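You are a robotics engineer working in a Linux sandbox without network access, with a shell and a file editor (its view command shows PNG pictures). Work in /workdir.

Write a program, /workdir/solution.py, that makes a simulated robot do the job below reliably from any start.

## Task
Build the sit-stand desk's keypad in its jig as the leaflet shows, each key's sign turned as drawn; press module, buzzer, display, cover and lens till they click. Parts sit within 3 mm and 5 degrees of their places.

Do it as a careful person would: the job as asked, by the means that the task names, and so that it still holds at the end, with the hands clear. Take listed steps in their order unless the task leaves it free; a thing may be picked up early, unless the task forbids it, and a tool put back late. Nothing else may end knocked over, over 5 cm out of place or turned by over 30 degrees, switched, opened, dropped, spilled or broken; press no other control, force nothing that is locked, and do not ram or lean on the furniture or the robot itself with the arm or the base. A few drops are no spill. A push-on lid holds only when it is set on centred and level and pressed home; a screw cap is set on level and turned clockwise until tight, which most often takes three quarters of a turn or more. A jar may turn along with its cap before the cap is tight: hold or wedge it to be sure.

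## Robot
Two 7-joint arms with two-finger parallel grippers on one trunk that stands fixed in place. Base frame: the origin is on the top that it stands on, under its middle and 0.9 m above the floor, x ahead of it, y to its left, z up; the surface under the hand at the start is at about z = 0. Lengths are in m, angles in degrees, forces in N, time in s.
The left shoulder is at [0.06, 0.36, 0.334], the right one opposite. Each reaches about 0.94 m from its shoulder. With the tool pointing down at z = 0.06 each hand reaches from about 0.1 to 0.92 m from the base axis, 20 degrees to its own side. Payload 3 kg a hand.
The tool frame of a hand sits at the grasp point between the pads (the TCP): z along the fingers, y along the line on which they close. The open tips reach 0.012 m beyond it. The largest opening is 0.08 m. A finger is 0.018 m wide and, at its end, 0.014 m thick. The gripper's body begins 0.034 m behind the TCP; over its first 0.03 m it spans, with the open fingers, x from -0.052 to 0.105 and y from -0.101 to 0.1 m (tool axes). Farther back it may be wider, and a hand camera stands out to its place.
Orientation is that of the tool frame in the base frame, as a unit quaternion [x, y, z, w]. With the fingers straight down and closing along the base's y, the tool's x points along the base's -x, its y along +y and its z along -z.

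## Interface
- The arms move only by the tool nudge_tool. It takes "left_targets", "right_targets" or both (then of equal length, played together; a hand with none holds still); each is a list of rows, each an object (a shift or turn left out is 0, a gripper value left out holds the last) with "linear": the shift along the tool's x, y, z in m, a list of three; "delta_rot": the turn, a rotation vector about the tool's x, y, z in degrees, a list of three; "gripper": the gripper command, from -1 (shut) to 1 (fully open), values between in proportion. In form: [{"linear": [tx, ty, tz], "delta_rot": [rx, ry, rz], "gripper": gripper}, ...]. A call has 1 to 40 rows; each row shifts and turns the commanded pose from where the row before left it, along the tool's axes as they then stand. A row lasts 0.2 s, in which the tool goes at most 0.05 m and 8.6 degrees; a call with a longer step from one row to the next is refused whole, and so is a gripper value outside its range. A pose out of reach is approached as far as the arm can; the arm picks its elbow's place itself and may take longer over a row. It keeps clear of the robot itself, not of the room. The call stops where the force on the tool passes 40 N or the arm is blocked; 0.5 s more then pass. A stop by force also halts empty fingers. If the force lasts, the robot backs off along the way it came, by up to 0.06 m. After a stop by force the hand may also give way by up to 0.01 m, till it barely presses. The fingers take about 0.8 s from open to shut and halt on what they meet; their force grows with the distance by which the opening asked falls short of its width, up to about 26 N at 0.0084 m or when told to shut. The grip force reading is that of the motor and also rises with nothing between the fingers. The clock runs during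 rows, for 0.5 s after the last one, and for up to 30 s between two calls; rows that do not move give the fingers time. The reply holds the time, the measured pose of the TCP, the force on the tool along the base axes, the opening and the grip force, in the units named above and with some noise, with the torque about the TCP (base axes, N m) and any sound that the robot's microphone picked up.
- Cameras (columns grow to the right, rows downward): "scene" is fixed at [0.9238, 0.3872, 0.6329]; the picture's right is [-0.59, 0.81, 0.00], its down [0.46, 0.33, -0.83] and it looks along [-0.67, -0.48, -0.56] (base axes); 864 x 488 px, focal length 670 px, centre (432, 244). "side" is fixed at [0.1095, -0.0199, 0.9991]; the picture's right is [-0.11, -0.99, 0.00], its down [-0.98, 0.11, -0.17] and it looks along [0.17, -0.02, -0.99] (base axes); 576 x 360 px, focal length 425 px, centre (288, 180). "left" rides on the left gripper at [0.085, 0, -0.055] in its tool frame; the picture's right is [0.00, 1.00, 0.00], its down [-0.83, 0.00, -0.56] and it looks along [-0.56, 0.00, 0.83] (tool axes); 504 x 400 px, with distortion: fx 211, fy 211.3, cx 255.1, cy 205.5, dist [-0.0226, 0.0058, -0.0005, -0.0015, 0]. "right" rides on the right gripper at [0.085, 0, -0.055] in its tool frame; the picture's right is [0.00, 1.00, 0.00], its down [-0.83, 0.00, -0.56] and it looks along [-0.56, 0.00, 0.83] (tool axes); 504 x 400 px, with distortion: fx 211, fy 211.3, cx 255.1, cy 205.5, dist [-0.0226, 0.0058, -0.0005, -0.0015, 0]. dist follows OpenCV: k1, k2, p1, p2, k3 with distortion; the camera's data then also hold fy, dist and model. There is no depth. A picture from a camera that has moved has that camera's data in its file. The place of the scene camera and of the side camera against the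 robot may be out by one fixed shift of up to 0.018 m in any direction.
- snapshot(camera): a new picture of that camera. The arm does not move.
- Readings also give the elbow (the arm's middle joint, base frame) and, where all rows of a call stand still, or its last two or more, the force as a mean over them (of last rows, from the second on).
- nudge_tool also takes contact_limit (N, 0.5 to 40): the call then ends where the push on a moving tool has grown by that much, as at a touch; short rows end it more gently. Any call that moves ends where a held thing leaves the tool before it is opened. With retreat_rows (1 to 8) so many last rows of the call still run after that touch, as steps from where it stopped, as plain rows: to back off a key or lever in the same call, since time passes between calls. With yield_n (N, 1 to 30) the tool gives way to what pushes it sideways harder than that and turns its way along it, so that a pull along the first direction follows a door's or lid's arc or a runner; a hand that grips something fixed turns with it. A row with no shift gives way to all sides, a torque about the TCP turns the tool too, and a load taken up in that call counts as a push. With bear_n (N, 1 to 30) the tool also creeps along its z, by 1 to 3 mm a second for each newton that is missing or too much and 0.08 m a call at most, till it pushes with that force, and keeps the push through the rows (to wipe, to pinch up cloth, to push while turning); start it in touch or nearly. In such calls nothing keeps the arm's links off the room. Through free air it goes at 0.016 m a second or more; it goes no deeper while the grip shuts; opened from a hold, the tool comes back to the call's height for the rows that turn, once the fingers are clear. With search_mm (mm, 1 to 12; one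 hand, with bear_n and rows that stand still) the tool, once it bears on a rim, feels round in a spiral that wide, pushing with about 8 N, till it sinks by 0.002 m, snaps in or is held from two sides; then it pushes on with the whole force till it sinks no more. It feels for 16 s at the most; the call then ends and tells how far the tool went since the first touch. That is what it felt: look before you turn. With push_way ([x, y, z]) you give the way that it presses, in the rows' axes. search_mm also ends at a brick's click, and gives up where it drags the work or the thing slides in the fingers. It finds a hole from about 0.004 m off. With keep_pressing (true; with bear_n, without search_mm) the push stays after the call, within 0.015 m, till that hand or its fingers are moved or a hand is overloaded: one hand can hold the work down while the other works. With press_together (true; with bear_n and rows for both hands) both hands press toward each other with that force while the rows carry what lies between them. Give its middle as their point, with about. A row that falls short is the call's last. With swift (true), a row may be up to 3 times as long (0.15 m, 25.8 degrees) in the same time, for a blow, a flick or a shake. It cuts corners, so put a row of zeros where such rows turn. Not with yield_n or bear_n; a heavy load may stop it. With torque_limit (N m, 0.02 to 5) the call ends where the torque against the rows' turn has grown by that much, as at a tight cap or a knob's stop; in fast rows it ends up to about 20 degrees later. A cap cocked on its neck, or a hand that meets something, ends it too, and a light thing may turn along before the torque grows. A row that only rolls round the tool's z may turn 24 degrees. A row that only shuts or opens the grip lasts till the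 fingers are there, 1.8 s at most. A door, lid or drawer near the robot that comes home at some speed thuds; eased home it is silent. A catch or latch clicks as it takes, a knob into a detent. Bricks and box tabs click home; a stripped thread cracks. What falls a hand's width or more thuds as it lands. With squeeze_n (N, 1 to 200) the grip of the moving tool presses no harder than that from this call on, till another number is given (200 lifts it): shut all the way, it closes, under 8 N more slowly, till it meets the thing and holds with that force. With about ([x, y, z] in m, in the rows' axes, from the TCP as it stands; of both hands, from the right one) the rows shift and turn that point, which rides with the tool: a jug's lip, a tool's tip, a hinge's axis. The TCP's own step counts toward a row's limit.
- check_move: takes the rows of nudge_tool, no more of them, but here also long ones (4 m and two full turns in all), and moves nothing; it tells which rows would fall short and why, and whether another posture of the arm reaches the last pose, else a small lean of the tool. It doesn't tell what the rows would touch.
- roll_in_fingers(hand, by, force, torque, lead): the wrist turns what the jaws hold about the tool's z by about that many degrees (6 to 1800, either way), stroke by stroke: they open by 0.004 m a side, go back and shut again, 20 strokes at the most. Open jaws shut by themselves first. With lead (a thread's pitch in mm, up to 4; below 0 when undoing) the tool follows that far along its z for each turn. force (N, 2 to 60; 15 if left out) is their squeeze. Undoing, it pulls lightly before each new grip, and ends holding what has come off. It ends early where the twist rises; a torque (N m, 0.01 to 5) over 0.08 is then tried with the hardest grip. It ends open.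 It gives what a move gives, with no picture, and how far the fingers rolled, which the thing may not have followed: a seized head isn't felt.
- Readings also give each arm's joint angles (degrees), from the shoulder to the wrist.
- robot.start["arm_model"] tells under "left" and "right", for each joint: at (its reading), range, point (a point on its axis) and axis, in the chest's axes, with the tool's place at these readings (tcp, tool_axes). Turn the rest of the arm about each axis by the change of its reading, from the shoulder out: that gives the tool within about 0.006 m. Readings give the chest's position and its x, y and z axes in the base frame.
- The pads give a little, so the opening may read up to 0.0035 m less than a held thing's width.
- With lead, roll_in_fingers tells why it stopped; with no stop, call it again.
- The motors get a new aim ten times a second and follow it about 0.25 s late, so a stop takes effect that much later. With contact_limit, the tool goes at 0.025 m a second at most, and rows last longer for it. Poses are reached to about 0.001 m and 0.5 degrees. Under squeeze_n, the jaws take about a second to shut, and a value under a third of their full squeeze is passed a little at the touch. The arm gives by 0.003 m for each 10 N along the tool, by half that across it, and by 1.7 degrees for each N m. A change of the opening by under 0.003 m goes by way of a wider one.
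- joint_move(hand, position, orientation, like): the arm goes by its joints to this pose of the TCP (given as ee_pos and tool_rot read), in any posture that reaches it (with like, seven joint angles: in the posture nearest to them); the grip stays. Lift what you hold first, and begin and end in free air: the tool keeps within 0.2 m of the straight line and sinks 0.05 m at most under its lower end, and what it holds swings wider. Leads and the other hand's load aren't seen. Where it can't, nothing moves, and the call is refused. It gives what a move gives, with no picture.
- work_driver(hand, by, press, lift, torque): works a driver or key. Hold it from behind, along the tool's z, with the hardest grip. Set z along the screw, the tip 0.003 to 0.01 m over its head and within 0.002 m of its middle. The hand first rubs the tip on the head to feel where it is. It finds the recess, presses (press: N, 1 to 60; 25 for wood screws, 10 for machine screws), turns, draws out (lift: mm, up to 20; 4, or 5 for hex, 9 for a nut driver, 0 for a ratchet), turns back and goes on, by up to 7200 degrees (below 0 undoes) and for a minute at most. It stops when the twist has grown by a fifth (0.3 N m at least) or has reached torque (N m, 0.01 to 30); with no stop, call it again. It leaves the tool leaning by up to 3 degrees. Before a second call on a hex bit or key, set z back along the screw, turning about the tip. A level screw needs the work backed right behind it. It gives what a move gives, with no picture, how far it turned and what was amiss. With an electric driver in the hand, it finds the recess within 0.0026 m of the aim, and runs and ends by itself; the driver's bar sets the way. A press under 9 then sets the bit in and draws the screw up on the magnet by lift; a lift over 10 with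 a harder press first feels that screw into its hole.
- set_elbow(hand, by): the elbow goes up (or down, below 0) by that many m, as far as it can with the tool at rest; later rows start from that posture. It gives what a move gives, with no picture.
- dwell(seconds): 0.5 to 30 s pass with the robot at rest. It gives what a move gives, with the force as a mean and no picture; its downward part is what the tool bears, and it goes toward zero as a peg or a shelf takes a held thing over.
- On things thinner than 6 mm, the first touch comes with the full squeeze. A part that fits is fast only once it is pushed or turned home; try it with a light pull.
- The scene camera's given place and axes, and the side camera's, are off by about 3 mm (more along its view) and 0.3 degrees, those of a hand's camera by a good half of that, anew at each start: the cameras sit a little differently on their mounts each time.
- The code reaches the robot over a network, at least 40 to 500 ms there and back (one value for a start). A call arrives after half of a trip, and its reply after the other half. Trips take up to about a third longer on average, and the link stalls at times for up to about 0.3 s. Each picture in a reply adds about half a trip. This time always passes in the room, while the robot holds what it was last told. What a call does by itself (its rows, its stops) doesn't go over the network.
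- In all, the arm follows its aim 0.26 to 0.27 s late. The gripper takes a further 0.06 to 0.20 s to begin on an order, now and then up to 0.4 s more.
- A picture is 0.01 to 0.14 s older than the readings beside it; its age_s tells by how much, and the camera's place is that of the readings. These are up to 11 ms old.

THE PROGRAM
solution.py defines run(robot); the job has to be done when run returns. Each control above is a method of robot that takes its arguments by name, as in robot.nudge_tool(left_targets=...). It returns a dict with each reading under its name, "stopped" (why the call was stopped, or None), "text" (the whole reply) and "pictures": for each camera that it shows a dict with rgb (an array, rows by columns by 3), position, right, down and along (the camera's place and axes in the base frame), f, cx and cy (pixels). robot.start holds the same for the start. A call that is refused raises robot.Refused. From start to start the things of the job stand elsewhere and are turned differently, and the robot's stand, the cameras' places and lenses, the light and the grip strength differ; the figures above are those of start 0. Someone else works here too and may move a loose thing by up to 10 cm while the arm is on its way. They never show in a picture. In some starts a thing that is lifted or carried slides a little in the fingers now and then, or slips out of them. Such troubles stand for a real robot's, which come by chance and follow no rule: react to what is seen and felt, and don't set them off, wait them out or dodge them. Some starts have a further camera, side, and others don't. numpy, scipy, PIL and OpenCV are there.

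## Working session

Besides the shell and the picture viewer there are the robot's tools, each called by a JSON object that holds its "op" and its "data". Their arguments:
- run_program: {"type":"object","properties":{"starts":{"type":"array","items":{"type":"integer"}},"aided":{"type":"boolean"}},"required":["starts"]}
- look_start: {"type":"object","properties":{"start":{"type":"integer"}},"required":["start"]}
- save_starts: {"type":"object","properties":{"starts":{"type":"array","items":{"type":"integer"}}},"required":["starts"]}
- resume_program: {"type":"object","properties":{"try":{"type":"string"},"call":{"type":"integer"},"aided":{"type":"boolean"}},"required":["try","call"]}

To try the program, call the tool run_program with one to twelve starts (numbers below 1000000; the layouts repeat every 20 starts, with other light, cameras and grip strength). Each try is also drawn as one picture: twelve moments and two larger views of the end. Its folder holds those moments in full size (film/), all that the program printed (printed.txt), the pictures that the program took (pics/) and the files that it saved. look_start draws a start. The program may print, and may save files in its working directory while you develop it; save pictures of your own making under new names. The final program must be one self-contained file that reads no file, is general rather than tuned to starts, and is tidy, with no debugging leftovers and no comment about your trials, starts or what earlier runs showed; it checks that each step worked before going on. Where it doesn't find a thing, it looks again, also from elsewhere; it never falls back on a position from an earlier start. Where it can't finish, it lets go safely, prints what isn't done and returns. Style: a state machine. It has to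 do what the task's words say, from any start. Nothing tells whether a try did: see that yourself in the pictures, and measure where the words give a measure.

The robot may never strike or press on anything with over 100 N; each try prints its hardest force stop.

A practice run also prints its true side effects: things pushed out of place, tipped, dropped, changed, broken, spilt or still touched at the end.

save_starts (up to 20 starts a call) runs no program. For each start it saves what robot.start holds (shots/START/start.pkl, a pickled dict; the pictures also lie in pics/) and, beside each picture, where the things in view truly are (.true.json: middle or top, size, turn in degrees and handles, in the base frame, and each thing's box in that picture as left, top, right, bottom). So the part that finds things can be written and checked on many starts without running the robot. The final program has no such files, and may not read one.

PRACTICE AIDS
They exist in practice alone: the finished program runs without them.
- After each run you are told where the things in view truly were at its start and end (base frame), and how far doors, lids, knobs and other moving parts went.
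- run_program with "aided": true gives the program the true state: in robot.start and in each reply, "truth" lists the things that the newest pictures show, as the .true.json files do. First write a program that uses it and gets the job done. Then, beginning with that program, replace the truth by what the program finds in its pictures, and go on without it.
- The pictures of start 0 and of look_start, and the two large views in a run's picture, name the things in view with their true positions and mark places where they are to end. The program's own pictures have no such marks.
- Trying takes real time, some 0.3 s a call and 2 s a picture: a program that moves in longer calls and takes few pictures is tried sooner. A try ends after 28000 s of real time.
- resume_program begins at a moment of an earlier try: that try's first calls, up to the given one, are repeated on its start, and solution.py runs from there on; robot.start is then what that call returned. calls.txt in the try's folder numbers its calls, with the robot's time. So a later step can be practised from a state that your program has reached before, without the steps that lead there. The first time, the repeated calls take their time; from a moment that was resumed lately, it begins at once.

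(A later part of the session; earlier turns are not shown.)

View /workdir/v/sc0.png

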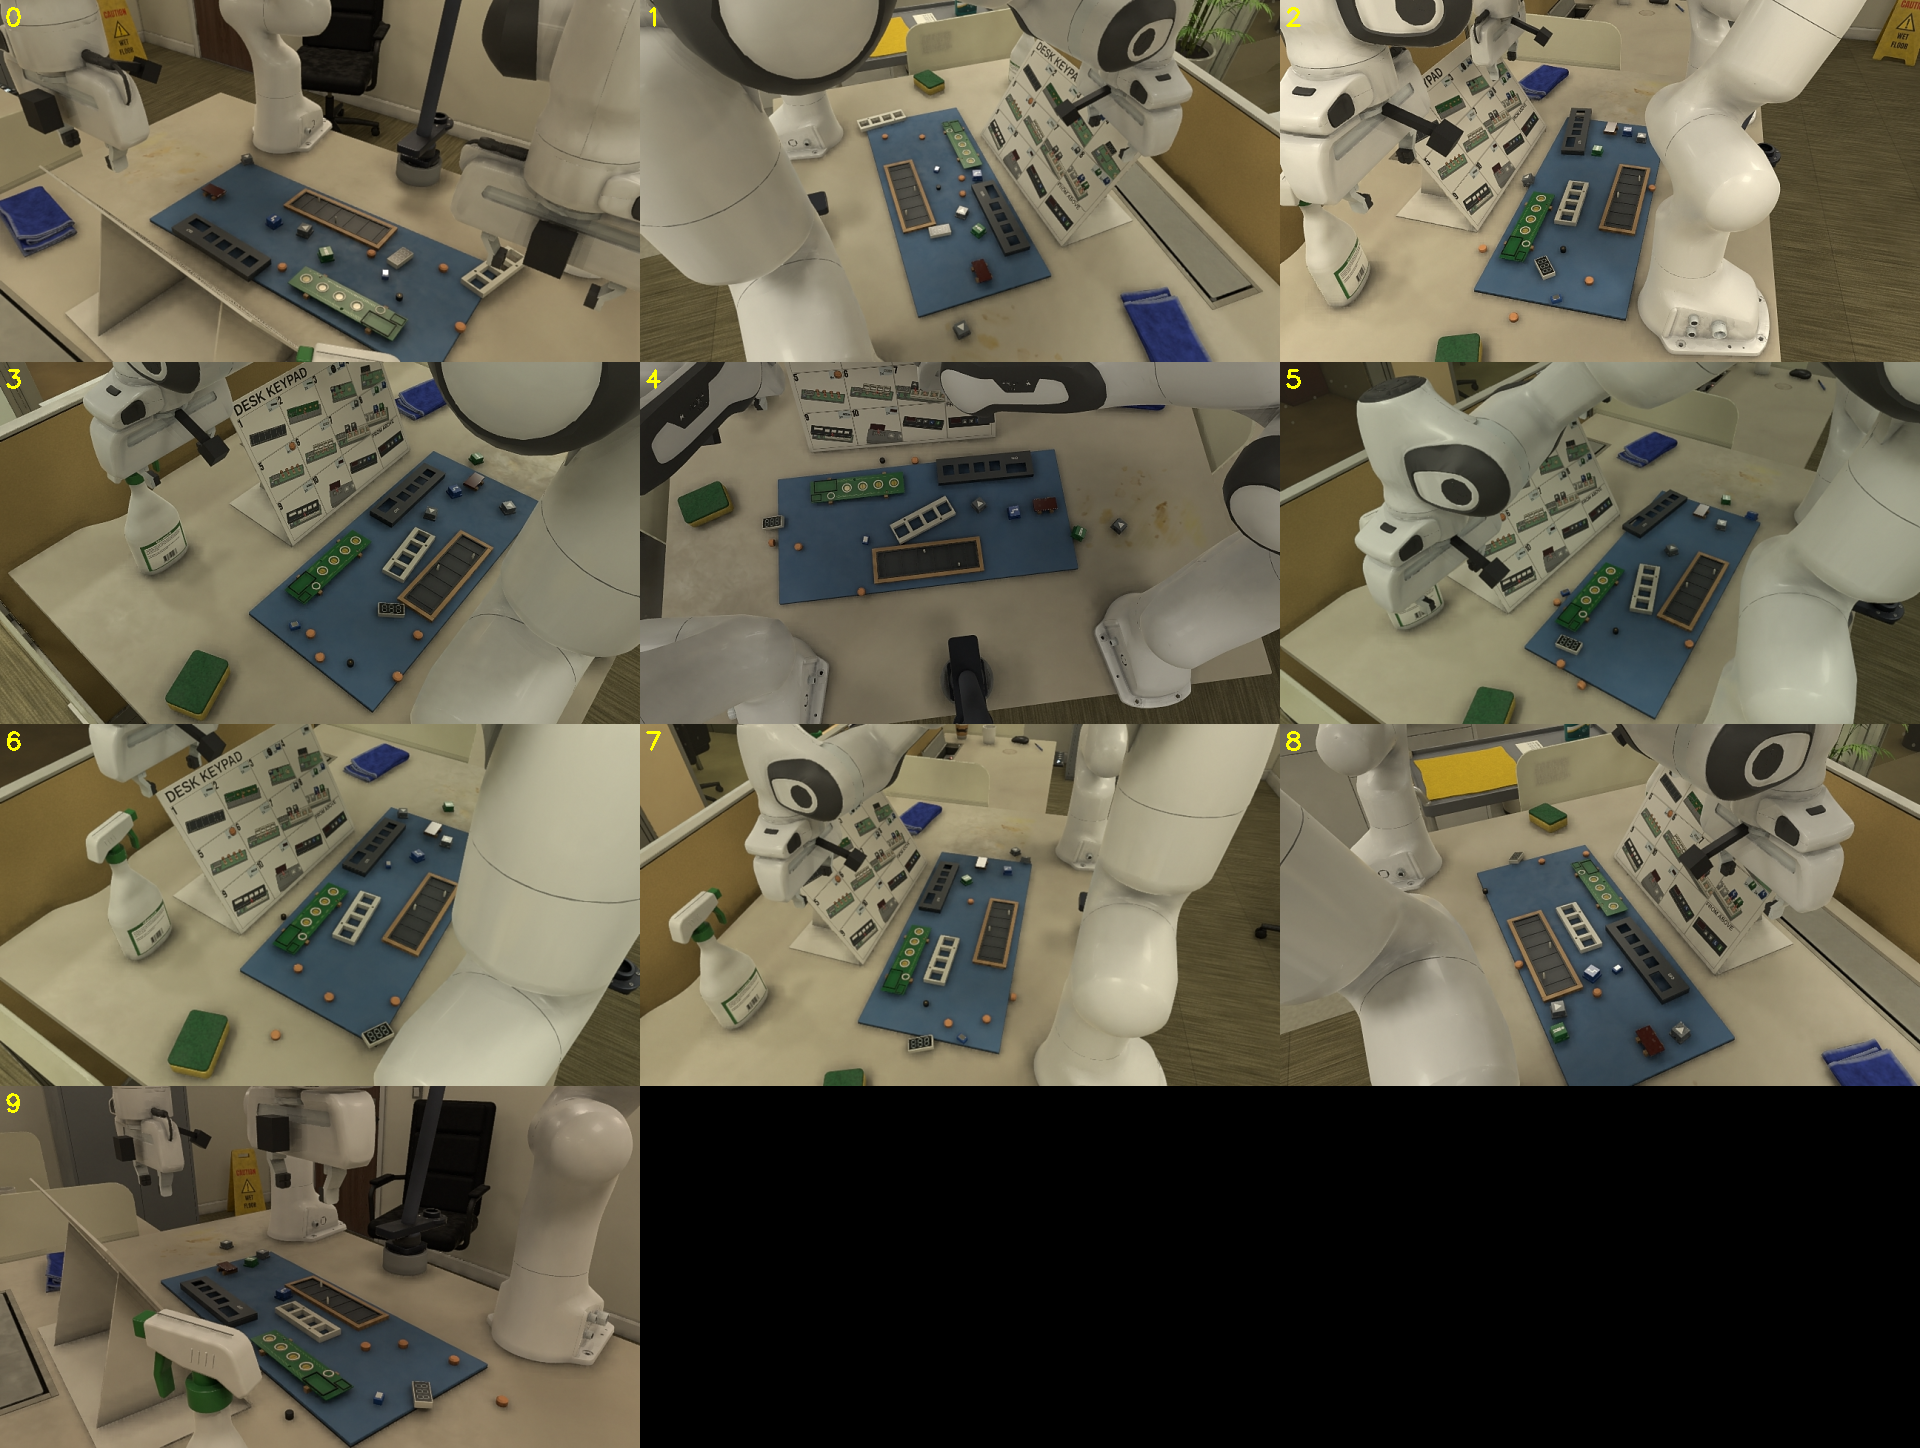

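View /workdir/v/a.png

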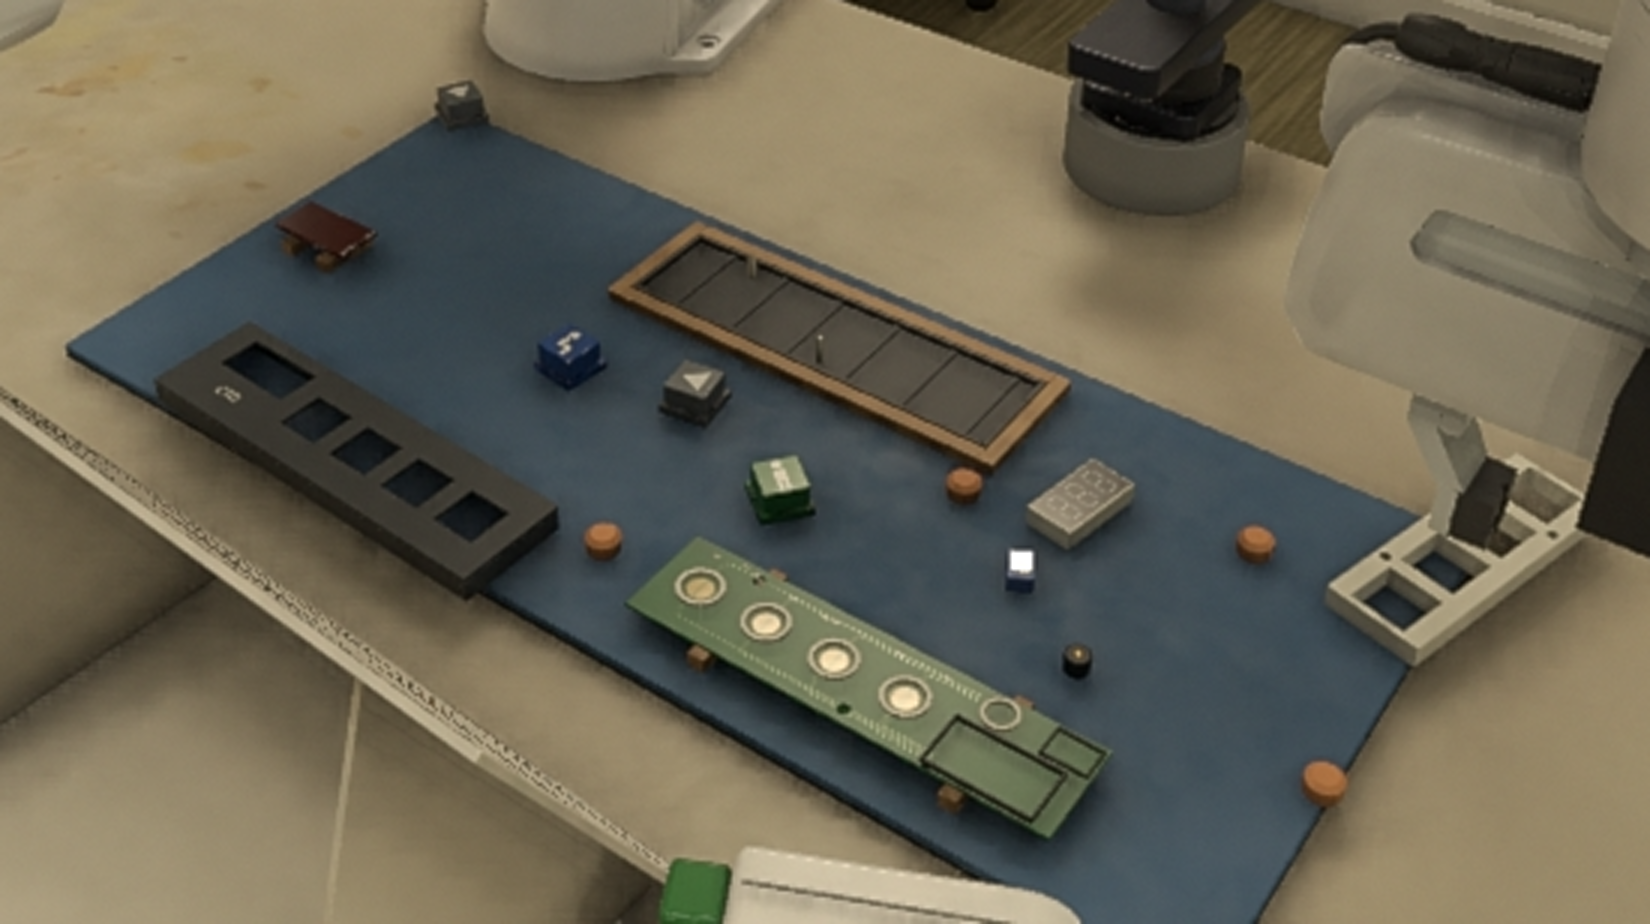

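```bash
cd /workdir; grep -v -E " 0 \[0.008, 0.0(18|25|19)\]|spray|==.*xx" /tmp/all.txt | cut -c1-100 | awk '/^==/{print $1,$2;next}{print}' | sed 's/\[0.0[0-9]*, 0.0[0-9]*, 0.0[0-9]*\] //' | sed 's/^ *//'
```

```text
== 0
circuit board [0.43, 0.085, 0.019] [0.202, 0.05, 0.005] -90.0 0 [0.016, 0.021]
display lens [0.34, -0.312, 0.019] -90.0 0 [0.016, 0.022]
keypad cover [0.453, -0.18, 0.015] [0.21, 0.058, 0.014] 87.0 0 [0.008, 0.022]
== 1
arrow keycap [0.265, -0.31, 0.008] -172.0 0 [0.0, 0.017]
circuit board [0.43, 0.185, 0.019] [0.202, 0.05, 0.005] -90.0 0 [0.016, 0.021]
display lens [0.34, -0.212, 0.019] -90.0 0 [0.016, 0.022]
keypad cover [0.43, -0.085, 0.015] [0.21, 0.058, 0.014] -90.0 0 [0.008, 0.022]
== 2
arrow keycap [0.433, 0.092, 0.014] -77.0 22 [0.0, 0.027]
circuit board [0.38, 0.235, 0.019] [0.202, 0.05, 0.005] -90.0 0 [0.016, 0.021]
display lens [0.29, -0.162, 0.019] -90.0 0 [0.016, 0.022]
key dome [0.333, 0.448, 0.005] 134.0 0 [0.0, 0.01]
key dome [0.45, 0.312, 0.005] -81.0 180 [0.0, 0.01]
keypad cover [0.376, -0.137, 0.015] [0.21, 0.058, 0.014] -82.0 0 [0.008, 0.022]
keypad leaflet [0.57, 0.054, 0.133] [0.42, 0.193, 0.265] -92.0 0 [0.0, 0.265]
== 3
circuit board [0.43, 0.185, 0.019] [0.202, 0.05, 0.005] -90.0 0 [0.016, 0.021]
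display lens [0.34, -0.212, 0.019] -90.0 0 [0.016, 0.022]
keypad cover [0.43, -0.085, 0.015] [0.21, 0.058, 0.014] -90.0 0 [0.008, 0.022]
stand keycap [0.38, -0.301, 0.008] 65.0 0 [0.0, 0.017]
== 4
arrow keycap [0.277, -0.365, 0.008] -51.0 0 [0.0, 0.017]
buzzer [0.494, 0.127, 0.005] -168.0 180 [0.0, 0.01]
circuit board [0.43, 0.185, 0.019] [0.202, 0.05, 0.005] -90.0 0 [0.016, 0.021]
display lens [0.34, -0.212, 0.019] -90.0 0 [0.016, 0.022]
height display [0.372, 0.369, 0.011] -94.0 15 [0.0, 0.022]
key dome [0.328, 0.373, 0.008] 175.0 90 [-0.002, 0.017]
key dome [0.485, 0.055, 0.005] 66.0 0 [0.0, 0.01]
keypad cover [0.443, -0.096, 0.015] [0.21, 0.058, 0.014] 89.0 0 [0.008, 0.022]
keypad leaflet [0.624, 0.075, 0.133] [0.42, 0.193, 0.265] -92.0 0 [0.0, 0.265]
stand keycap [0.27, -0.274, 0.013] -121.0 15 [0.0, 0.025]
== 5
circuit board [0.43, 0.185, 0.019] [0.202, 0.05, 0.005] -90.0 0 [0.016, 0.021]
display lens [0.34, -0.212, 0.019] -90.0 0 [0.016, 0.022]
key dome [0.334, 0.373, 0.008] 176.0 90 [-0.003, 0.019]
key dome [0.487, 0.233, 0.005] -4.0 0 [0.0, 0.01]
keypad cover [0.44, -0.148, 0.015] [0.21, 0.058, 0.014] -100.0 0 [0.008, 0.022]
radio module [0.488, 0.201, 0.005] 59.0 0 [0.0, 0.01]
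sit keycap [0.222, -0.268, 0.014] 72.0 21 [0.0, 0.027]
stand keycap [0.305, -0.308, 0.008] -161.0 0 [0.0, 0.017]
== 6
buzzer [0.484, 0.109, 0.005] 85.0 0 [0.0, 0.01]
circuit board [0.43, 0.085, 0.019] [0.202, 0.05, 0.005] -90.0 0 [0.016, 0.021]
display lens [0.34, -0.312, 0.019] -90.0 0 [0.016, 0.022]
key dome [0.342, 0.33, 0.005] 96.0 0 [0.0, 0.01]
keypad cover [0.43, -0.185, 0.015] [0.21, 0.058, 0.014] -90.0 0 [0.008, 0.022]
stand keycap [0.348, -0.439, 0.008] 126.0 0 [0.0, 0.017]
== 7
arrow keycap [0.216, -0.266, 0.015] 161.0 25 [0.0, 0.029]
arrow keycap [0.252, -0.312, 0.008] 136.0 0 [0.0, 0.017]
circuit board [0.43, 0.185, 0.019] [0.202, 0.05, 0.005] -90.0 0 [0.016, 0.021]
display lens [0.34, -0.212, 0.019] -90.0 0 [0.016, 0.022]
height display [0.339, 0.378, 0.009] 19.0 10 [0.0, 0.018]
key dome [0.186, 0.233, 0.008] 90.0 90 [-0.001, 0.017]
keypad cover [0.43, -0.085, 0.015] [0.21, 0.058, 0.014] -90.0 0 [0.008, 0.022]
== 8
circuit board [0.43, 0.085, 0.019] [0.202, 0.05, 0.005] -90.0 0 [0.016, 0.021]
display lens [0.34, -0.312, 0.019] -90.0 0 [0.016, 0.022]
height display [0.298, 0.275, 0.01] 55.0 12 [0.0, 0.02]
keypad cover [0.422, -0.147, 0.015] [0.21, 0.058, 0.014] 93.0 0 [0.008, 0.022]
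keypad leaflet [0.617, -0.023, 0.133] [0.42, 0.193, 0.265] -89.0 0 [0.0, 0.265]
== 9
arrow keycap [0.26, -0.368, 0.008] 107.0 0 [0.0, 0.017]
buzzer [0.502, 0.267, 0.005] 118.0 180 [0.0, 0.01]
circuit board [0.43, 0.185, 0.019] [0.202, 0.05, 0.005] -90.0 0 [0.016, 0.021]
display lens [0.34, -0.212, 0.019] -90.0 0 [0.016, 0.022]
key dome [0.255, 0.424, 0.005] 177.0 0 [0.0, 0.01]
keypad cover [0.43, -0.085, 0.015] [0.21, 0.058, 0.014] -90.0 0 [0.008, 0.022]
keypad leaflet [0.625, 0.008, 0.133] [0.42, 0.193, 0.265] -90.0 0 [0.0, 0.265]
== 10
arrow keycap [0.273, -0.265, 0.008] 151.0 0 [0.0, 0.017]
circuit board [0.38, 0.235, 0.019] [0.202, 0.05, 0.005] -90.0 0 [0.016, 0.021]
display lens [0.29, -0.162, 0.019] -90.0 0 [0.016, 0.022]
key dome [0.434, 0.077, 0.005] 59.0 0 [0.0, 0.01]
keypad cover [0.388, -0.169, 0.015] [0.21, 0.058, 0.014] -75.0 0 [0.008, 0.022]
sit keycap [0.212, -0.22, 0.013] 99.0 23 [0.0, 0.026]
== 11
arrow keycap [0.188, -0.312, 0.014] -19.0 23 [0.0, 0.028]
circuit board [0.43, 0.085, 0.019] [0.202, 0.05, 0.005] -90.0 0 [0.016, 0.021]
display lens [0.34, -0.312, 0.019] -90.0 0 [0.016, 0.022]
height display [0.22, 0.329, 0.005] -18.0 0 [0.0, 0.01]
keypad cover [0.43, -0.185, 0.015] [0.21, 0.058, 0.014] -90.0 0 [0.008, 0.022]
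== 12
buzzer [0.483, -0.013, 0.005] -76.0 0 [0.0, 0.01]
circuit board [0.43, 0.085, 0.019] [0.202, 0.05, 0.005] -90.0 0 [0.016, 0.021]
display lens [0.34, -0.312, 0.019] -90.0 0 [0.016, 0.022]
keypad cover [0.448, -0.255, 0.015] [0.21, 0.058, 0.014] -91.0 0 [0.008, 0.022]
radio module [0.313, 0.266, 0.005] -179.0 0 [0.0, 0.01]
== 13
circuit board [0.38, 0.285, 0.019] [0.202, 0.05, 0.005] -90.0 0 [0.016, 0.021]
display lens [0.29, -0.112, 0.019] -90.0 0 [0.016, 0.022]
key dome [0.12, 0.113, 0.005] -105.0 180 [0.0, 0.01]
key dome [0.122, 0.063, 0.005] -59.0 180 [0.0, 0.01]
keypad cover [0.38, 0.015, 0.015] [0.21, 0.058, 0.014] -90.0 0 [0.008, 0.022]
== 14
circuit board [0.43, 0.185, 0.019] [0.202, 0.05, 0.005] -90.0 0 [0.016, 0.021]
display lens [0.34, -0.212, 0.019] -90.0 0 [0.016, 0.022]
height display [0.3, 0.417, 0.005] -21.0 0 [0.0, 0.01]
key dome [0.183, 0.196, 0.008] 86.0 90 [-0.003, 0.019]
keypad cover [0.43, -0.085, 0.015] [0.21, 0.058, 0.014] -90.0 0 [0.008, 0.022]
stand keycap [0.335, -0.298, 0.008] -53.0 0 [0.0, 0.017]
== 15
arrow keycap [0.189, -0.205, 0.014] 96.0 29 [0.0, 0.028]
buzzer [0.485, -0.039, 0.005] -45.0 0 [0.0, 0.01]
circuit board [0.43, 0.085, 0.019] [0.202, 0.05, 0.005] -90.0 0 [0.016, 0.021]
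display lens [0.34, -0.312, 0.019] -90.0 0 [0.016, 0.022]
height display [0.263, 0.325, 0.005] -11.0 0 [0.0, 0.01]
keypad cover [0.43, -0.185, 0.015] [0.21, 0.058, 0.014] -90.0 0 [0.008, 0.022]
== 16
arrow keycap [0.304, -0.325, 0.013] 30.0 15 [0.0, 0.025]
circuit board [0.38, 0.135, 0.019] [0.202, 0.05, 0.005] -90.0 0 [0.016, 0.021]
display lens [0.29, -0.262, 0.019] -90.0 0 [0.016, 0.022]
key dome [0.438, 0.029, 0.008] -86.0 90 [-0.003, 0.019]
keypad cover [0.38, -0.135, 0.015] [0.21, 0.058, 0.014] -90.0 0 [0.008, 0.022]
== 17
circuit board [0.43, 0.085, 0.019] [0.202, 0.05, 0.005] -90.0 0 [0.016, 0.021]
display lens [0.34, -0.312, 0.019] -90.0 0 [0.016, 0.022]
key dome [0.176, -0.112, 0.005] 49.0 180 [0.0, 0.01]
key dome [0.183, 0.011, 0.008] -94.0 90 [-0.002, 0.017]
key dome [0.195, 0.287, 0.005] 136.0 0 [0.0, 0.01]
keypad cover [0.43, -0.185, 0.015] [0.21, 0.058, 0.014] -90.0 0 [0.008, 0.022]
radio module [0.485, -0.025, 0.005] -85.0 0 [0.0, 0.01]
== 18
circuit board [0.43, 0.185, 0.019] [0.202, 0.05, 0.005] -90.0 0 [0.016, 0.021]
display lens [0.34, -0.212, 0.019] -90.0 0 [0.016, 0.022]
key dome [0.345, 0.369, 0.008] 0.0 90 [-0.001, 0.017]
key dome [0.483, 0.195, 0.005] -166.0 0 [0.0, 0.01]
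keypad cover [0.442, -0.056, 0.015] [0.21, 0.058, 0.014] 80.0 0 [0.008, 0.022]
== 19
circuit board [0.43, 0.185, 0.019] [0.202, 0.05, 0.005] -90.0 0 [0.016, 0.021]
display lens [0.34, -0.212, 0.019] -90.0 0 [0.016, 0.022]
key dome [0.337, 0.37, 0.005] 180.0 0 [0.0, 0.01]
key dome [0.485, 0.179, 0.005] 150.0 0 [0.0, 0.01]
keypad cover [0.43, -0.085, 0.015] [0.21, 0.058, 0.014] -90.0 0 [0.008, 0.022]
```

```bash
cd /workdir; cat > solution.py <<'EOF'
import numpy as np, pickle, time, os
from scipy.spatial.transform import Rotation as Rot

DOWN = np.diag([-1., 1., -1.])
def Rz(a): return Rot.from_euler('z', a, degrees=True).as_matrix()
def Ry(a): return Rot.from_euler('y', a, degrees=True).as_matrix()

class Bot:
    def __init__(s, robot):
        s.r = robot; s.last = robot.start; s.shots=[]
    def pose(s, h):
        return np.array(s.last[h+'_ee_pos']), Rot.from_quat(s.last[h+'_tool_rot']).as_matrix()
    def rows(s, p0, R0, p, R, step=0.04, turn=8):
        rv = Rot.from_matrix(R0.T@R).as_rotvec()
        n = max(1, int(np.ceil(max(np.linalg.norm(p-p0)/step, np.degrees(np.linalg.norm(rv))/turn))))
        out=[]
        for i in range(n):
            Ri = R0@Rot.from_rotvec(rv*i/n).as_matrix()
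            out.append(dict(linear=(Ri.T@(p-p0)/n).tolist(), delta_rot=np.degrees(rv/n).tolist()))
        return out
    def go(s, h, p, R, **kw):
        p0,R0 = s.pose(h)
        rows = s.rows(p0,R0,np.array(p,float),R)
        s.last = s.r.nudge_tool(**{h+'_targets':rows}, **kw)
        p1,R1 = s.pose(h)
        print(h, 'to', np.round(p,4), 'err mm', np.round((p1-p)*1e3,1), np.round(np.degrees(Rot.from_matrix(R1@R.T).as_rotvec()),2), s.last['stopped'], s.last['clock'], list(s.last['pictures']))
    def snap(s, c, tag):
        r = s.r.snapshot(camera=c)
        s.shots.append((tag, r))
        return r

def run(robot):
    b = Bot(robot)
    print(os.getcwd(), [a for a in dir(robot) if not a.startswith('_')])
    cam = np.array([0.085,0,-0.055])
    R = Ry(-26)@DOWN
    n = np.array([-0.87,0,0.5])
    h='right'
    b.go('left',[0.35,0.45,0.3],DOWN)
    print(b.last['text'])
    b.go(h,[0.4,-0.134,0.34],DOWN)
    c=np.array([0.6,-0.02,0.133])+n*0.26
    b.go(h,c-R@cam,R); b.snap(h,'all')
    for (x,z),ys in (((0.635,0.19),(-0.17,-0.07,0.03,0.13)),((0.595,0.12),(0.13,0.03,-0.07,-0.17)),((0.565,0.07),(-0.17,-0.07,0.03,0.13))):
        for y in ys:
            c=np.array([x,y,z])+n*0.145
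            b.go(h,c-R@cam,R); r=b.snap(h,'leaf')
    print(r['text'])
    pickle.dump(b.shots,open('shots.pkl','wb'))
EOF
```

```text
(no output)
```

{"op": "run_program", "data": {"starts": [0], "aided": true}}

```text
start 0: the program ran to its end; ended at 31 s after 28 calls; force stops 0; side effects: none; picture: runs/002_start0/film.png
truly, at the start (base frame, m): circuit board middle [0.43, 0.085, 0.019], turned -90.0 degrees; key dome middle [0.428, -0.05, 0.013], turned -112.0 degrees; key dome middle [0.367, 0.257, 0.013], turned 53.0 degrees; key dome middle [0.262, 0.181, 0.013], turned 91.0 degrees; key dome middle [0.305, 0.059, 0.013], turned -161.0 degrees; key frame middle [0.214, 0.258, 0.013], turned -15.0 degrees; arrow keycap middle [0.327, -0.077, 0.016], turned -171.0 degrees; arrow keycap middle [0.2, -0.346, 0.016], turned -29.0 degrees; sit keycap middle [0.341, -0.143, 0.016], turned 82.0 degrees; stand keycap middle [0.358, -0.005, 0.016], turned 141.0 degrees; radio module middle [0.336, 0.106, 0.013], turned -151.0 degrees; buzzer middle [0.368, 0.151, 0.013], turned -95.0 degrees; height display middle [0.284, 0.107, 0.013], turned -11.0 degrees; keypad cover middle [0.453, -0.18, 0.015], turned 87.0 degrees; display lens middle [0.34, -0.312, 0.019], turned -90.0 degrees; spray bottle trigger middle [0.689, 0.221, 0.225], turned to -0.0 degrees (shut 0.0, open 20.0)
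truly, at the end (base frame, m): circuit board middle [0.43, 0.085, 0.019], turned -90.0 degrees; key dome middle [0.428, -0.05, 0.013], turned -112.0 degrees; key dome middle [0.367, 0.257, 0.013], turned 53.0 degrees; key dome middle [0.262, 0.181, 0.013], turned 91.0 degrees; key dome middle [0.305, 0.059, 0.013], turned -161.0 degrees; key frame middle [0.214, 0.258, 0.013], turned -15.0 degrees; arrow keycap middle [0.327, -0.077, 0.016], turned -171.0 degrees; arrow keycap middle [0.2, -0.346, 0.016], turned -29.0 degrees; sit keycap middle [0.341, -0.143, 0.016], turned 82.0 degrees; stand keycap middle [0.358, -0.005, 0.016], turned 141.0 degrees; radio module middle [0.336, 0.106, 0.013], turned -151.0 degrees; buzzer middle [0.368, 0.151, 0.013], turned -95.0 degrees; height display middle [0.284, 0.107, 0.013], turned -11.0 degrees; keypad cover middle [0.453, -0.18, 0.015], turned 87.0 degrees; display lens middle [0.34, -0.312, 0.019], turned -90.0 degrees; spray bottle middle [0.673, 0.253, 0.135], turned 117.0 degrees
truly, parts that move: spray bottle trigger turns from 0 (shut) to 20 (open) degrees: -0 at the start, -0 to -0 on the way, -0 at the end
/workdir/runs/002_start0 ['Refused', 'start']
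left to [0.35 0.45 0.3 ] err mm [0.1 1.7 1. ] [-0.23 -0.23  0.  ] None 1.7 []
clock: 1.7
left_ee_pos: [0.3501, 0.4517, 0.301]
left_tool_rot: [0.0, 1.0, -0.002, 0.002]
left_force: [-0.1, -0.3, -0.4]
left_moment: [0.02, -0.02, -0.01]
left_opening: 0.0802
left_finger_force: 0.1
left_joint angles: [-9.3, -44.6, -8.3, 162.5, -6.3, 61.7, -12.2]
left_elbow: [-0.104, 0.3475, 0.6158]
right_ee_pos: [0.6568, -0.1332, 0.3368]
right_tool_rot: [0.0, 1.0, 0.0, 0.0]
right_force: [0.4, -0.1, 0.1]
right_moment: [-0.04, -0.01, 0.03]
right_opening: 0.0799
right_finger_force: 0.1
right_joint angles: [15.2, 15.7, 6.3, 97.1, -1.9, 67.3, 22.0]
right_elbow: [0.2182, -0.3059, 0.6133]
left joints allow a turn about the tool's z of: [240.0, -190.0]
chest position: [-0.0001, 0.0, 0.3339]
chest axes: [[1.0, 0.0001, 0.0], [-0.0001, 1.0, 0.0], [0.0, 0.0, 1.0]]
right to [ 0.4   -0.134  0.34 ] err mm [0.4 0.8 0.1] [ 0.   -0.11  0.  ] None 4.1 []
right to [ 0.4743 -0.02    0.2508] err mm [-0.2 -2.   2.3] [-0.09 -0.02 -0.14] None 5.9 []
right to [ 0.6094 -0.17    0.2503] err mm [ 0.7  0.3 -2. ] [-0.03  0.12  0.11] None 8.5 []
right to [ 0.6094 -0.07    0.2503] err mm [0.1 2.6 0.3] [-0.11  0.12 -0.03] None 10.5 []
right to [0.6094 0.03   0.2503] err mm [-1.4 -2.7 -0.4] [ 0.14 -0.24 -0.09] None 12.3 []
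right to [0.6094 0.13   0.2503] err mm [1.3 0.9 1.5] [ 0.22 -0.13  0.05] None 14.9 []
right to [0.5694 0.13   0.1803] err mm [-1.5 -0.4  0.3] [-0.03  0.23  0.11] None 16.7 []
right to [0.5694 0.03   0.1803] err mm [ 0.1  2.  -1.3] [-0.14  0.12  0.09] None 19.3 []
right to [ 0.5694 -0.07    0.1803] err mm [-1.2 -2.5 -0.5] [-0.06 -0.13 -0.25] None 21.2 []
right to [ 0.5694 -0.17    0.1803] err mm [ 0.2  1.2 -1.1] [-0.05 -0.24  0.22] None 23.1 []
right to [ 0.5394 -0.17    0.1303] err mm [-1.2 -0.9  1.5] [ 0.03  0.23 -0.11] None 24.8 []
right to [ 0.5394 -0.07    0.1303] err mm [1.1 0.5 1.7] [ 0.16 -0.02 -0.2 ] None 27.4 []
right to [0.5394 0.03   0.1303] err mm [ 0.9  1.  -2. ] [-0.41 -0.13  0.26] None 29.2 []
right to [0.5394 0.13   0.1303] err mm [ 0.3 -1.1  0.9] [0.09 0.35 0.14] None 30.9 []
taken
```

```bash
cd /workdir; ls -R runs/002_start0 | head -70; cat runs/002_start0/calls.txt | head; python3 -c "
import pickle,cv2,numpy as np
sh=pickle.load(open('runs/002_start0/shots.pkl','rb'))
print(sh[0][1].keys())
ims=[r['pictures']['right']['rgb'][::-1,::-1,::-1] for t,r in sh]
cv2.imwrite('v/a.png',cv2.resize(ims[0],None,fx=3,fy=3,interpolation=cv2.INTER_CUBIC))
L=ims[1:]
rows=[L[0:4][::-1],L[4:8],L[8:12][::-1]]
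cv2.imwrite('v/b.png',np.vstack([np.hstack(r) for r in rows]))
"
```

```text
runs/002_start0:
calls.txt
film
film.png
pics
printed.txt
shots.pkl
solution.py

runs/002_start0/film:
00_0s.png
01_6s.png
02_6s.png
03_12s.png
04_12s.png
05_19s.png
06_19s.png
07_25s.png
08_25s.png
09_31s.png
10_31s.png
11_31s.png

runs/002_start0/pics:
000_left.json
000_left.png
000_right.json
000_right.png
000_scene.json
000_scene.png
000_side.json
000_side.png
005_right.json
005_right.png
007_right.json
007_right.png
009_right.json
009_right.png
012_right.json
012_right.png
014_right.json
014_right.png
016_right.json
016_right.png
019_right.json
019_right.png
021_right.json
021_right.png
023_right.json
023_right.png
026_right.json
026_right.png
028_right.json
028_right.png
030_right.json
030_right.png
033_right.json
033_right.png
1 1.7 s nudge_tool
2 4.1 s nudge_tool
3 5.9 s nudge_tool
4 6.2 s snapshot
5 8.5 s nudge_tool
6 8.8 s snapshot
7 10.5 s nudge_tool
8 10.8 s snapshot
9 12.3 s nudge_tool
10 12.6 s snapshot
dict_keys(['stopped', 'text', 'taken', 'truth', 'pictures'])
```

View /workdir/v/b.png

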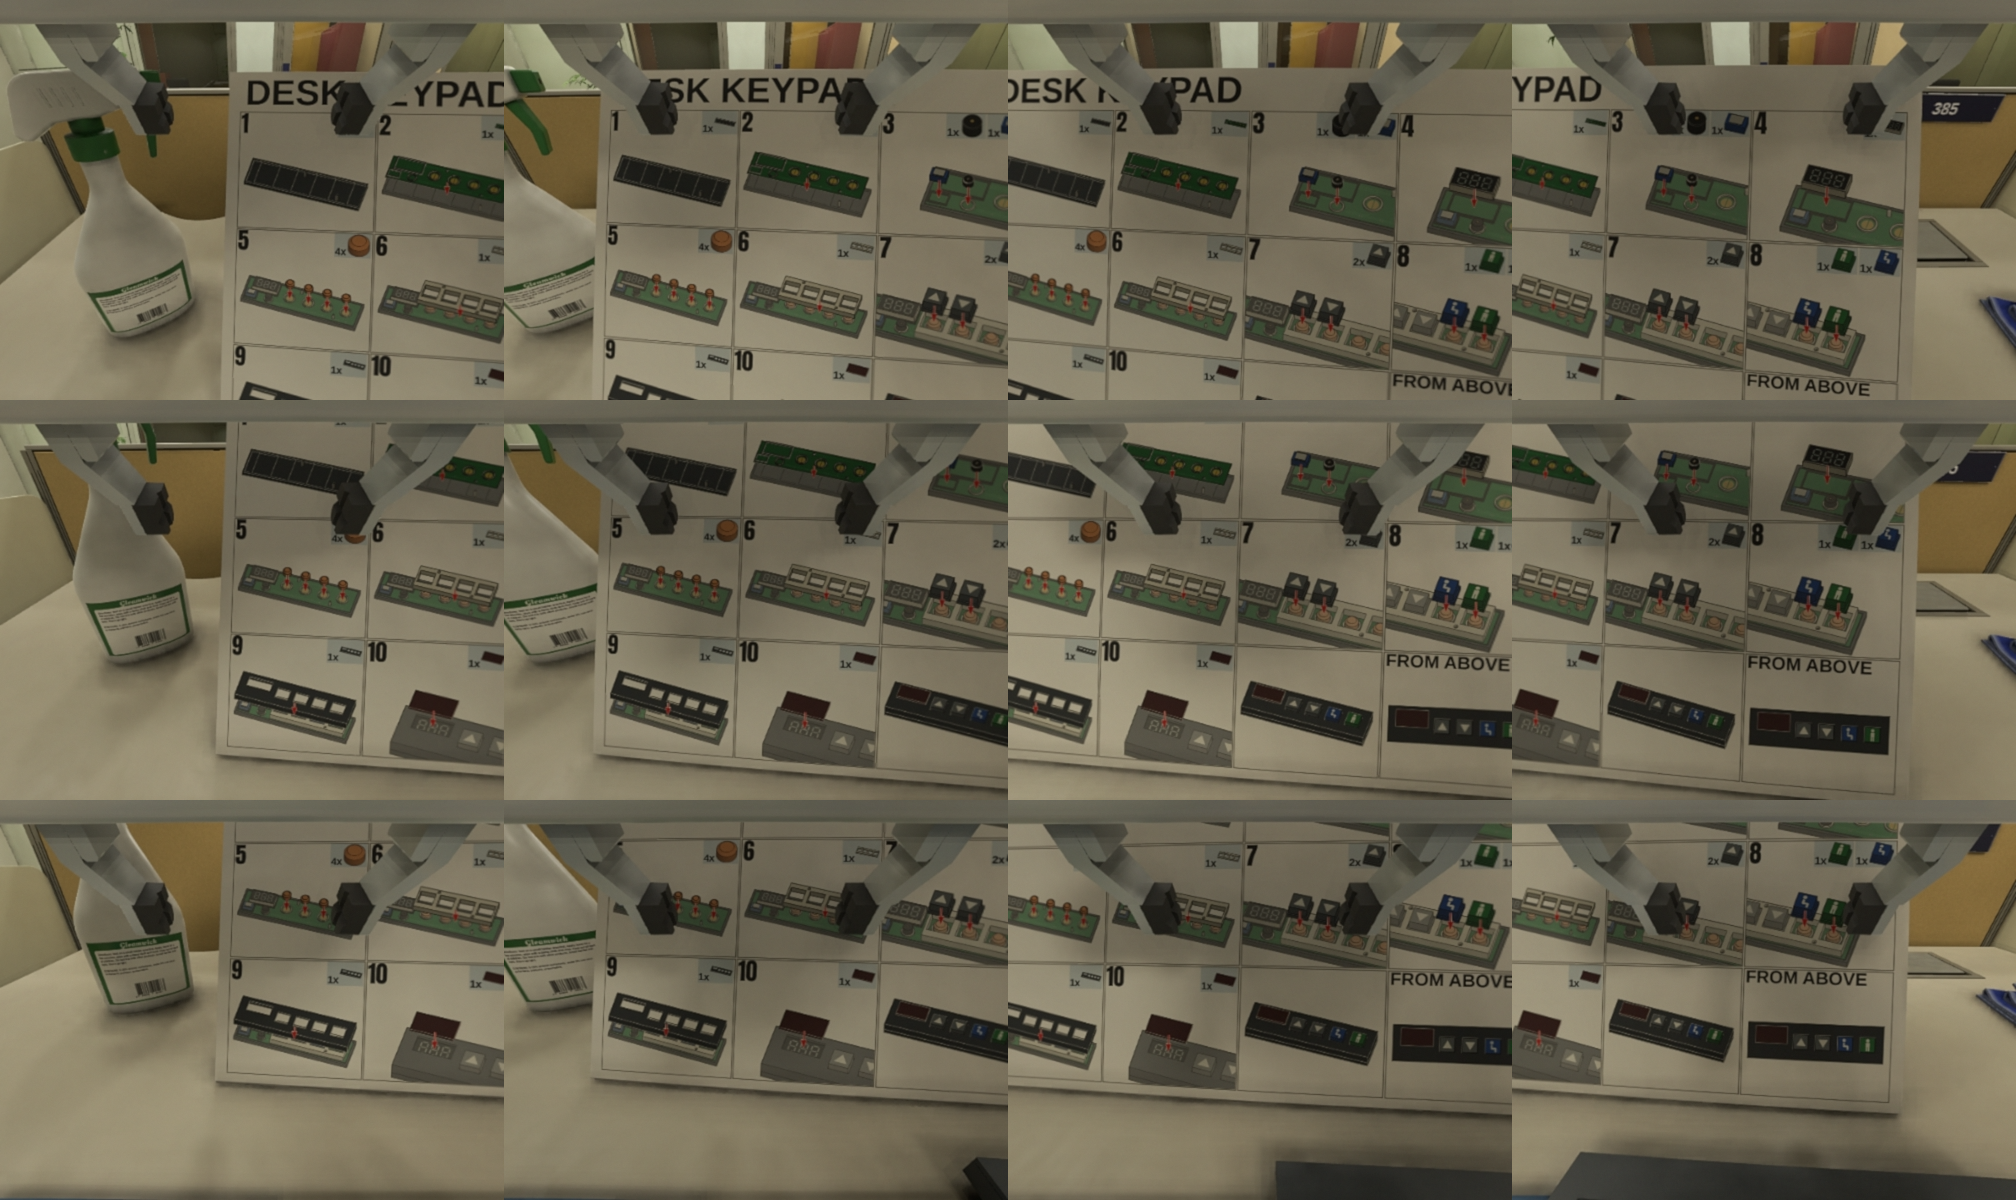

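```bash
cd /workdir; python3 -c "
import pickle,cv2,numpy as np
sh=pickle.load(open('runs/002_start0/shots.pkl','rb'))
ims=[r['pictures']['right']['rgb'][::-1,::-1,::-1] for t,r in sh]
L=ims[1:]
def c(im,x0,y0,w=270,h=110): return cv2.convertScaleAbs(cv2.resize(im[y0:y0+h,x0:x0+w],None,fx=3.5,fy=3.5,interpolation=cv2.INTER_CUBIC),alpha=1.7)
a=[c(L[2],100,120),c(L[0],120,130),c(L[5],100,140),c(L[7],100,140),c(L[10],100,170),c(L[8],110,170)]
cv2.imwrite('v/a.png',np.vstack([np.hstack(a[i:i+2]) for i in (0,2,4)]))
"
```

```text
(no output)
```

View /workdir/v/a.png

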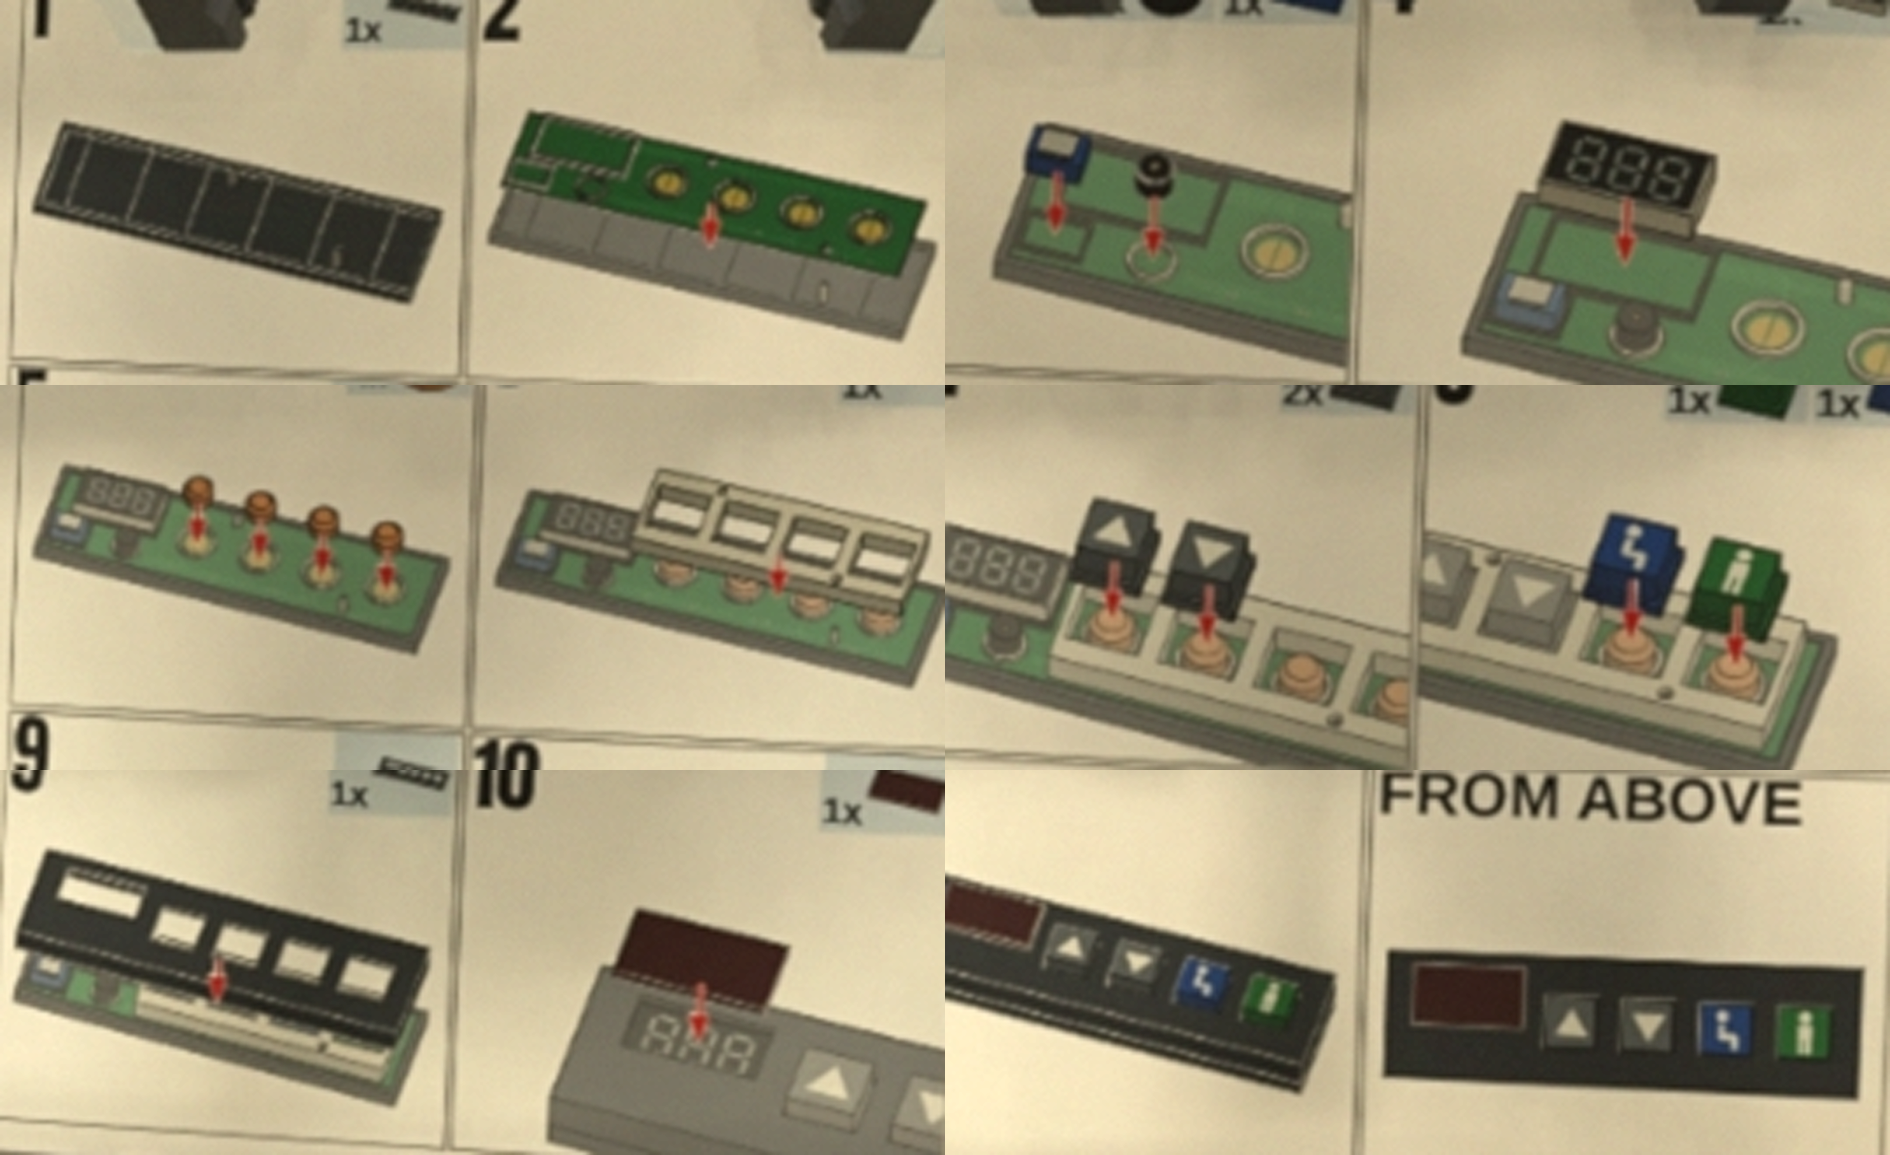

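```bash
cd /workdir; mkdir -p dev; cat > dev/explib.py <<'EOF'
import numpy as np, pickle, time, os
from scipy.spatial.transform import Rotation as Rot

DOWN = np.diag([-1., 1., -1.])
CAM = np.array([0.085,0,-0.055])
def Rz(a): return Rot.from_euler('z', a, degrees=True).as_matrix()
def Ry(a): return Rot.from_euler('y', a, degrees=True).as_matrix()
def Rx(a): return Rot.from_euler('x', a, degrees=True).as_matrix()
def tool(yaw,tilt=0): return Rz(yaw)@Ry(tilt)@DOWN

class Bot:
    def __init__(s, robot):
        s.r = robot; s.last = robot.start; s.shots=[]
        s.cmd={h:s.pose(h) for h in ('left','right')}
    def pose(s, h):
        return np.array(s.last[h+'_ee_pos']), Rot.from_quat(s.last[h+'_tool_rot']).as_matrix()
    def rows(s, p0, R0, p, R, step=0.04, turn=8):
        rv = Rot.from_matrix(R0.T@R).as_rotvec()
        n = max(1, int(np.ceil(max(np.linalg.norm(p-p0)/step, np.degrees(np.linalg.norm(rv))/turn))))
        out=[]
        for i in range(n):
            Ri = R0@Rot.from_rotvec(rv*i/n).as_matrix()
            out.append(dict(linear=(Ri.T@(p-p0)/n).tolist(), delta_rot=np.degrees(rv/n).tolist()))
        return out
    def go(s, h, p, R=None, step=0.04, grip=None, still=0, quiet=False, **kw):
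        p0,R0 = s.cmd[h]
        if R is None: R=R0
        p=np.array(p,float)
        rows = s.rows(p0,R0,p,R,step)+[dict() for _ in range(still)]
        if grip is not None: rows[0]['gripper']=grip
        s.last = s.r.nudge_tool(**{h+'_targets':rows}, **kw)
        p1,R1 = s.pose(h)
        s.cmd[h]=(p,R) if not s.last['stopped'] else (p1,R1)
        if not quiet: print(h, 'to', np.round(p,4), 'err mm', np.round((p1-p)*1e3,1), np.round(np.degrees(Rot.from_matrix(R1@R.T).as_rotvec()),2), s.last['stopped'], s.last['clock'], s.last[h+'_force'], s.last[h+'_opening'])
    def snap(s, c, tag):
        r = s.r.snapshot(camera=c)
        s.shots.append(dict(tag=tag, cam=c, pic=r['pictures'][c], truth=r.get('truth'), read={k:v for k,v in s.last.items() if k not in('pictures','truth')}))
        return r
    def save(s): pickle.dump(s.shots,open('shots.pkl','wb'))
EOF
cat > solution.py <<'EOF'
import sys; sys.path.insert(0,'/workdir/dev')
from explib import *
def run(robot):
    b = Bot(robot)
    T={}
    for t in robot.start['truth']: T.setdefault(t['name'],[]).append(t)
    b.go('left',[0.35,0.5,0.3],DOWN)
    h='right'
    b.go(h,[0.4,-0.134,0.34],DOWN)
    def view(c,yaw,off,z,tag,tilt=0):
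        R=tool(yaw,tilt)
        cam=np.array([c[0],c[1],z])-Rz(yaw)@[off,0,0]
        b.go(h,cam-R@CAM,R,still=2); b.snap(h,tag)
    for y in (-0.3,-0.1,0.1,0.25): view([0.3,y],0,0,0.26,'survey',34)
    jig=[0.24,-0.025]
    for y in (0.05,-0.025,-0.1): view([0.24,y],0,0.02,0.11,'jig')
    for yaw,y in ((60,0.05),(90,-0.1),(-45,-0.1),(-45,0.04)): view([0.24,y],yaw,0.08,0.11,'jig')
    for y in (0.02,0.085,0.15): view([0.42,y],0,0.02,0.11,'board')
    for yaw,y in ((60,0.14),(90,0.03),(-45,0.03),(-45,0.14)): view([0.43,y],yaw,0.08,0.11,'board')
    for n,c in (('small',[0.335,0.11]),('disp',[0.284,0.107]),('keys',[0.335,-0.11]),('stand',[0.358,-0.005]),('lens',[0.34,-0.312]),('frame',[0.214,0.258]),('cover',[0.44,-0.24]),('cover',[0.44,-0.13])):
        view(c,0,0.015,0.1,n); view(c,70,0.09,0.1,n); view(c,-30,0.09,0.1,n)
        b.save()
    b.save()
EOF
```

```text
(no output)
```

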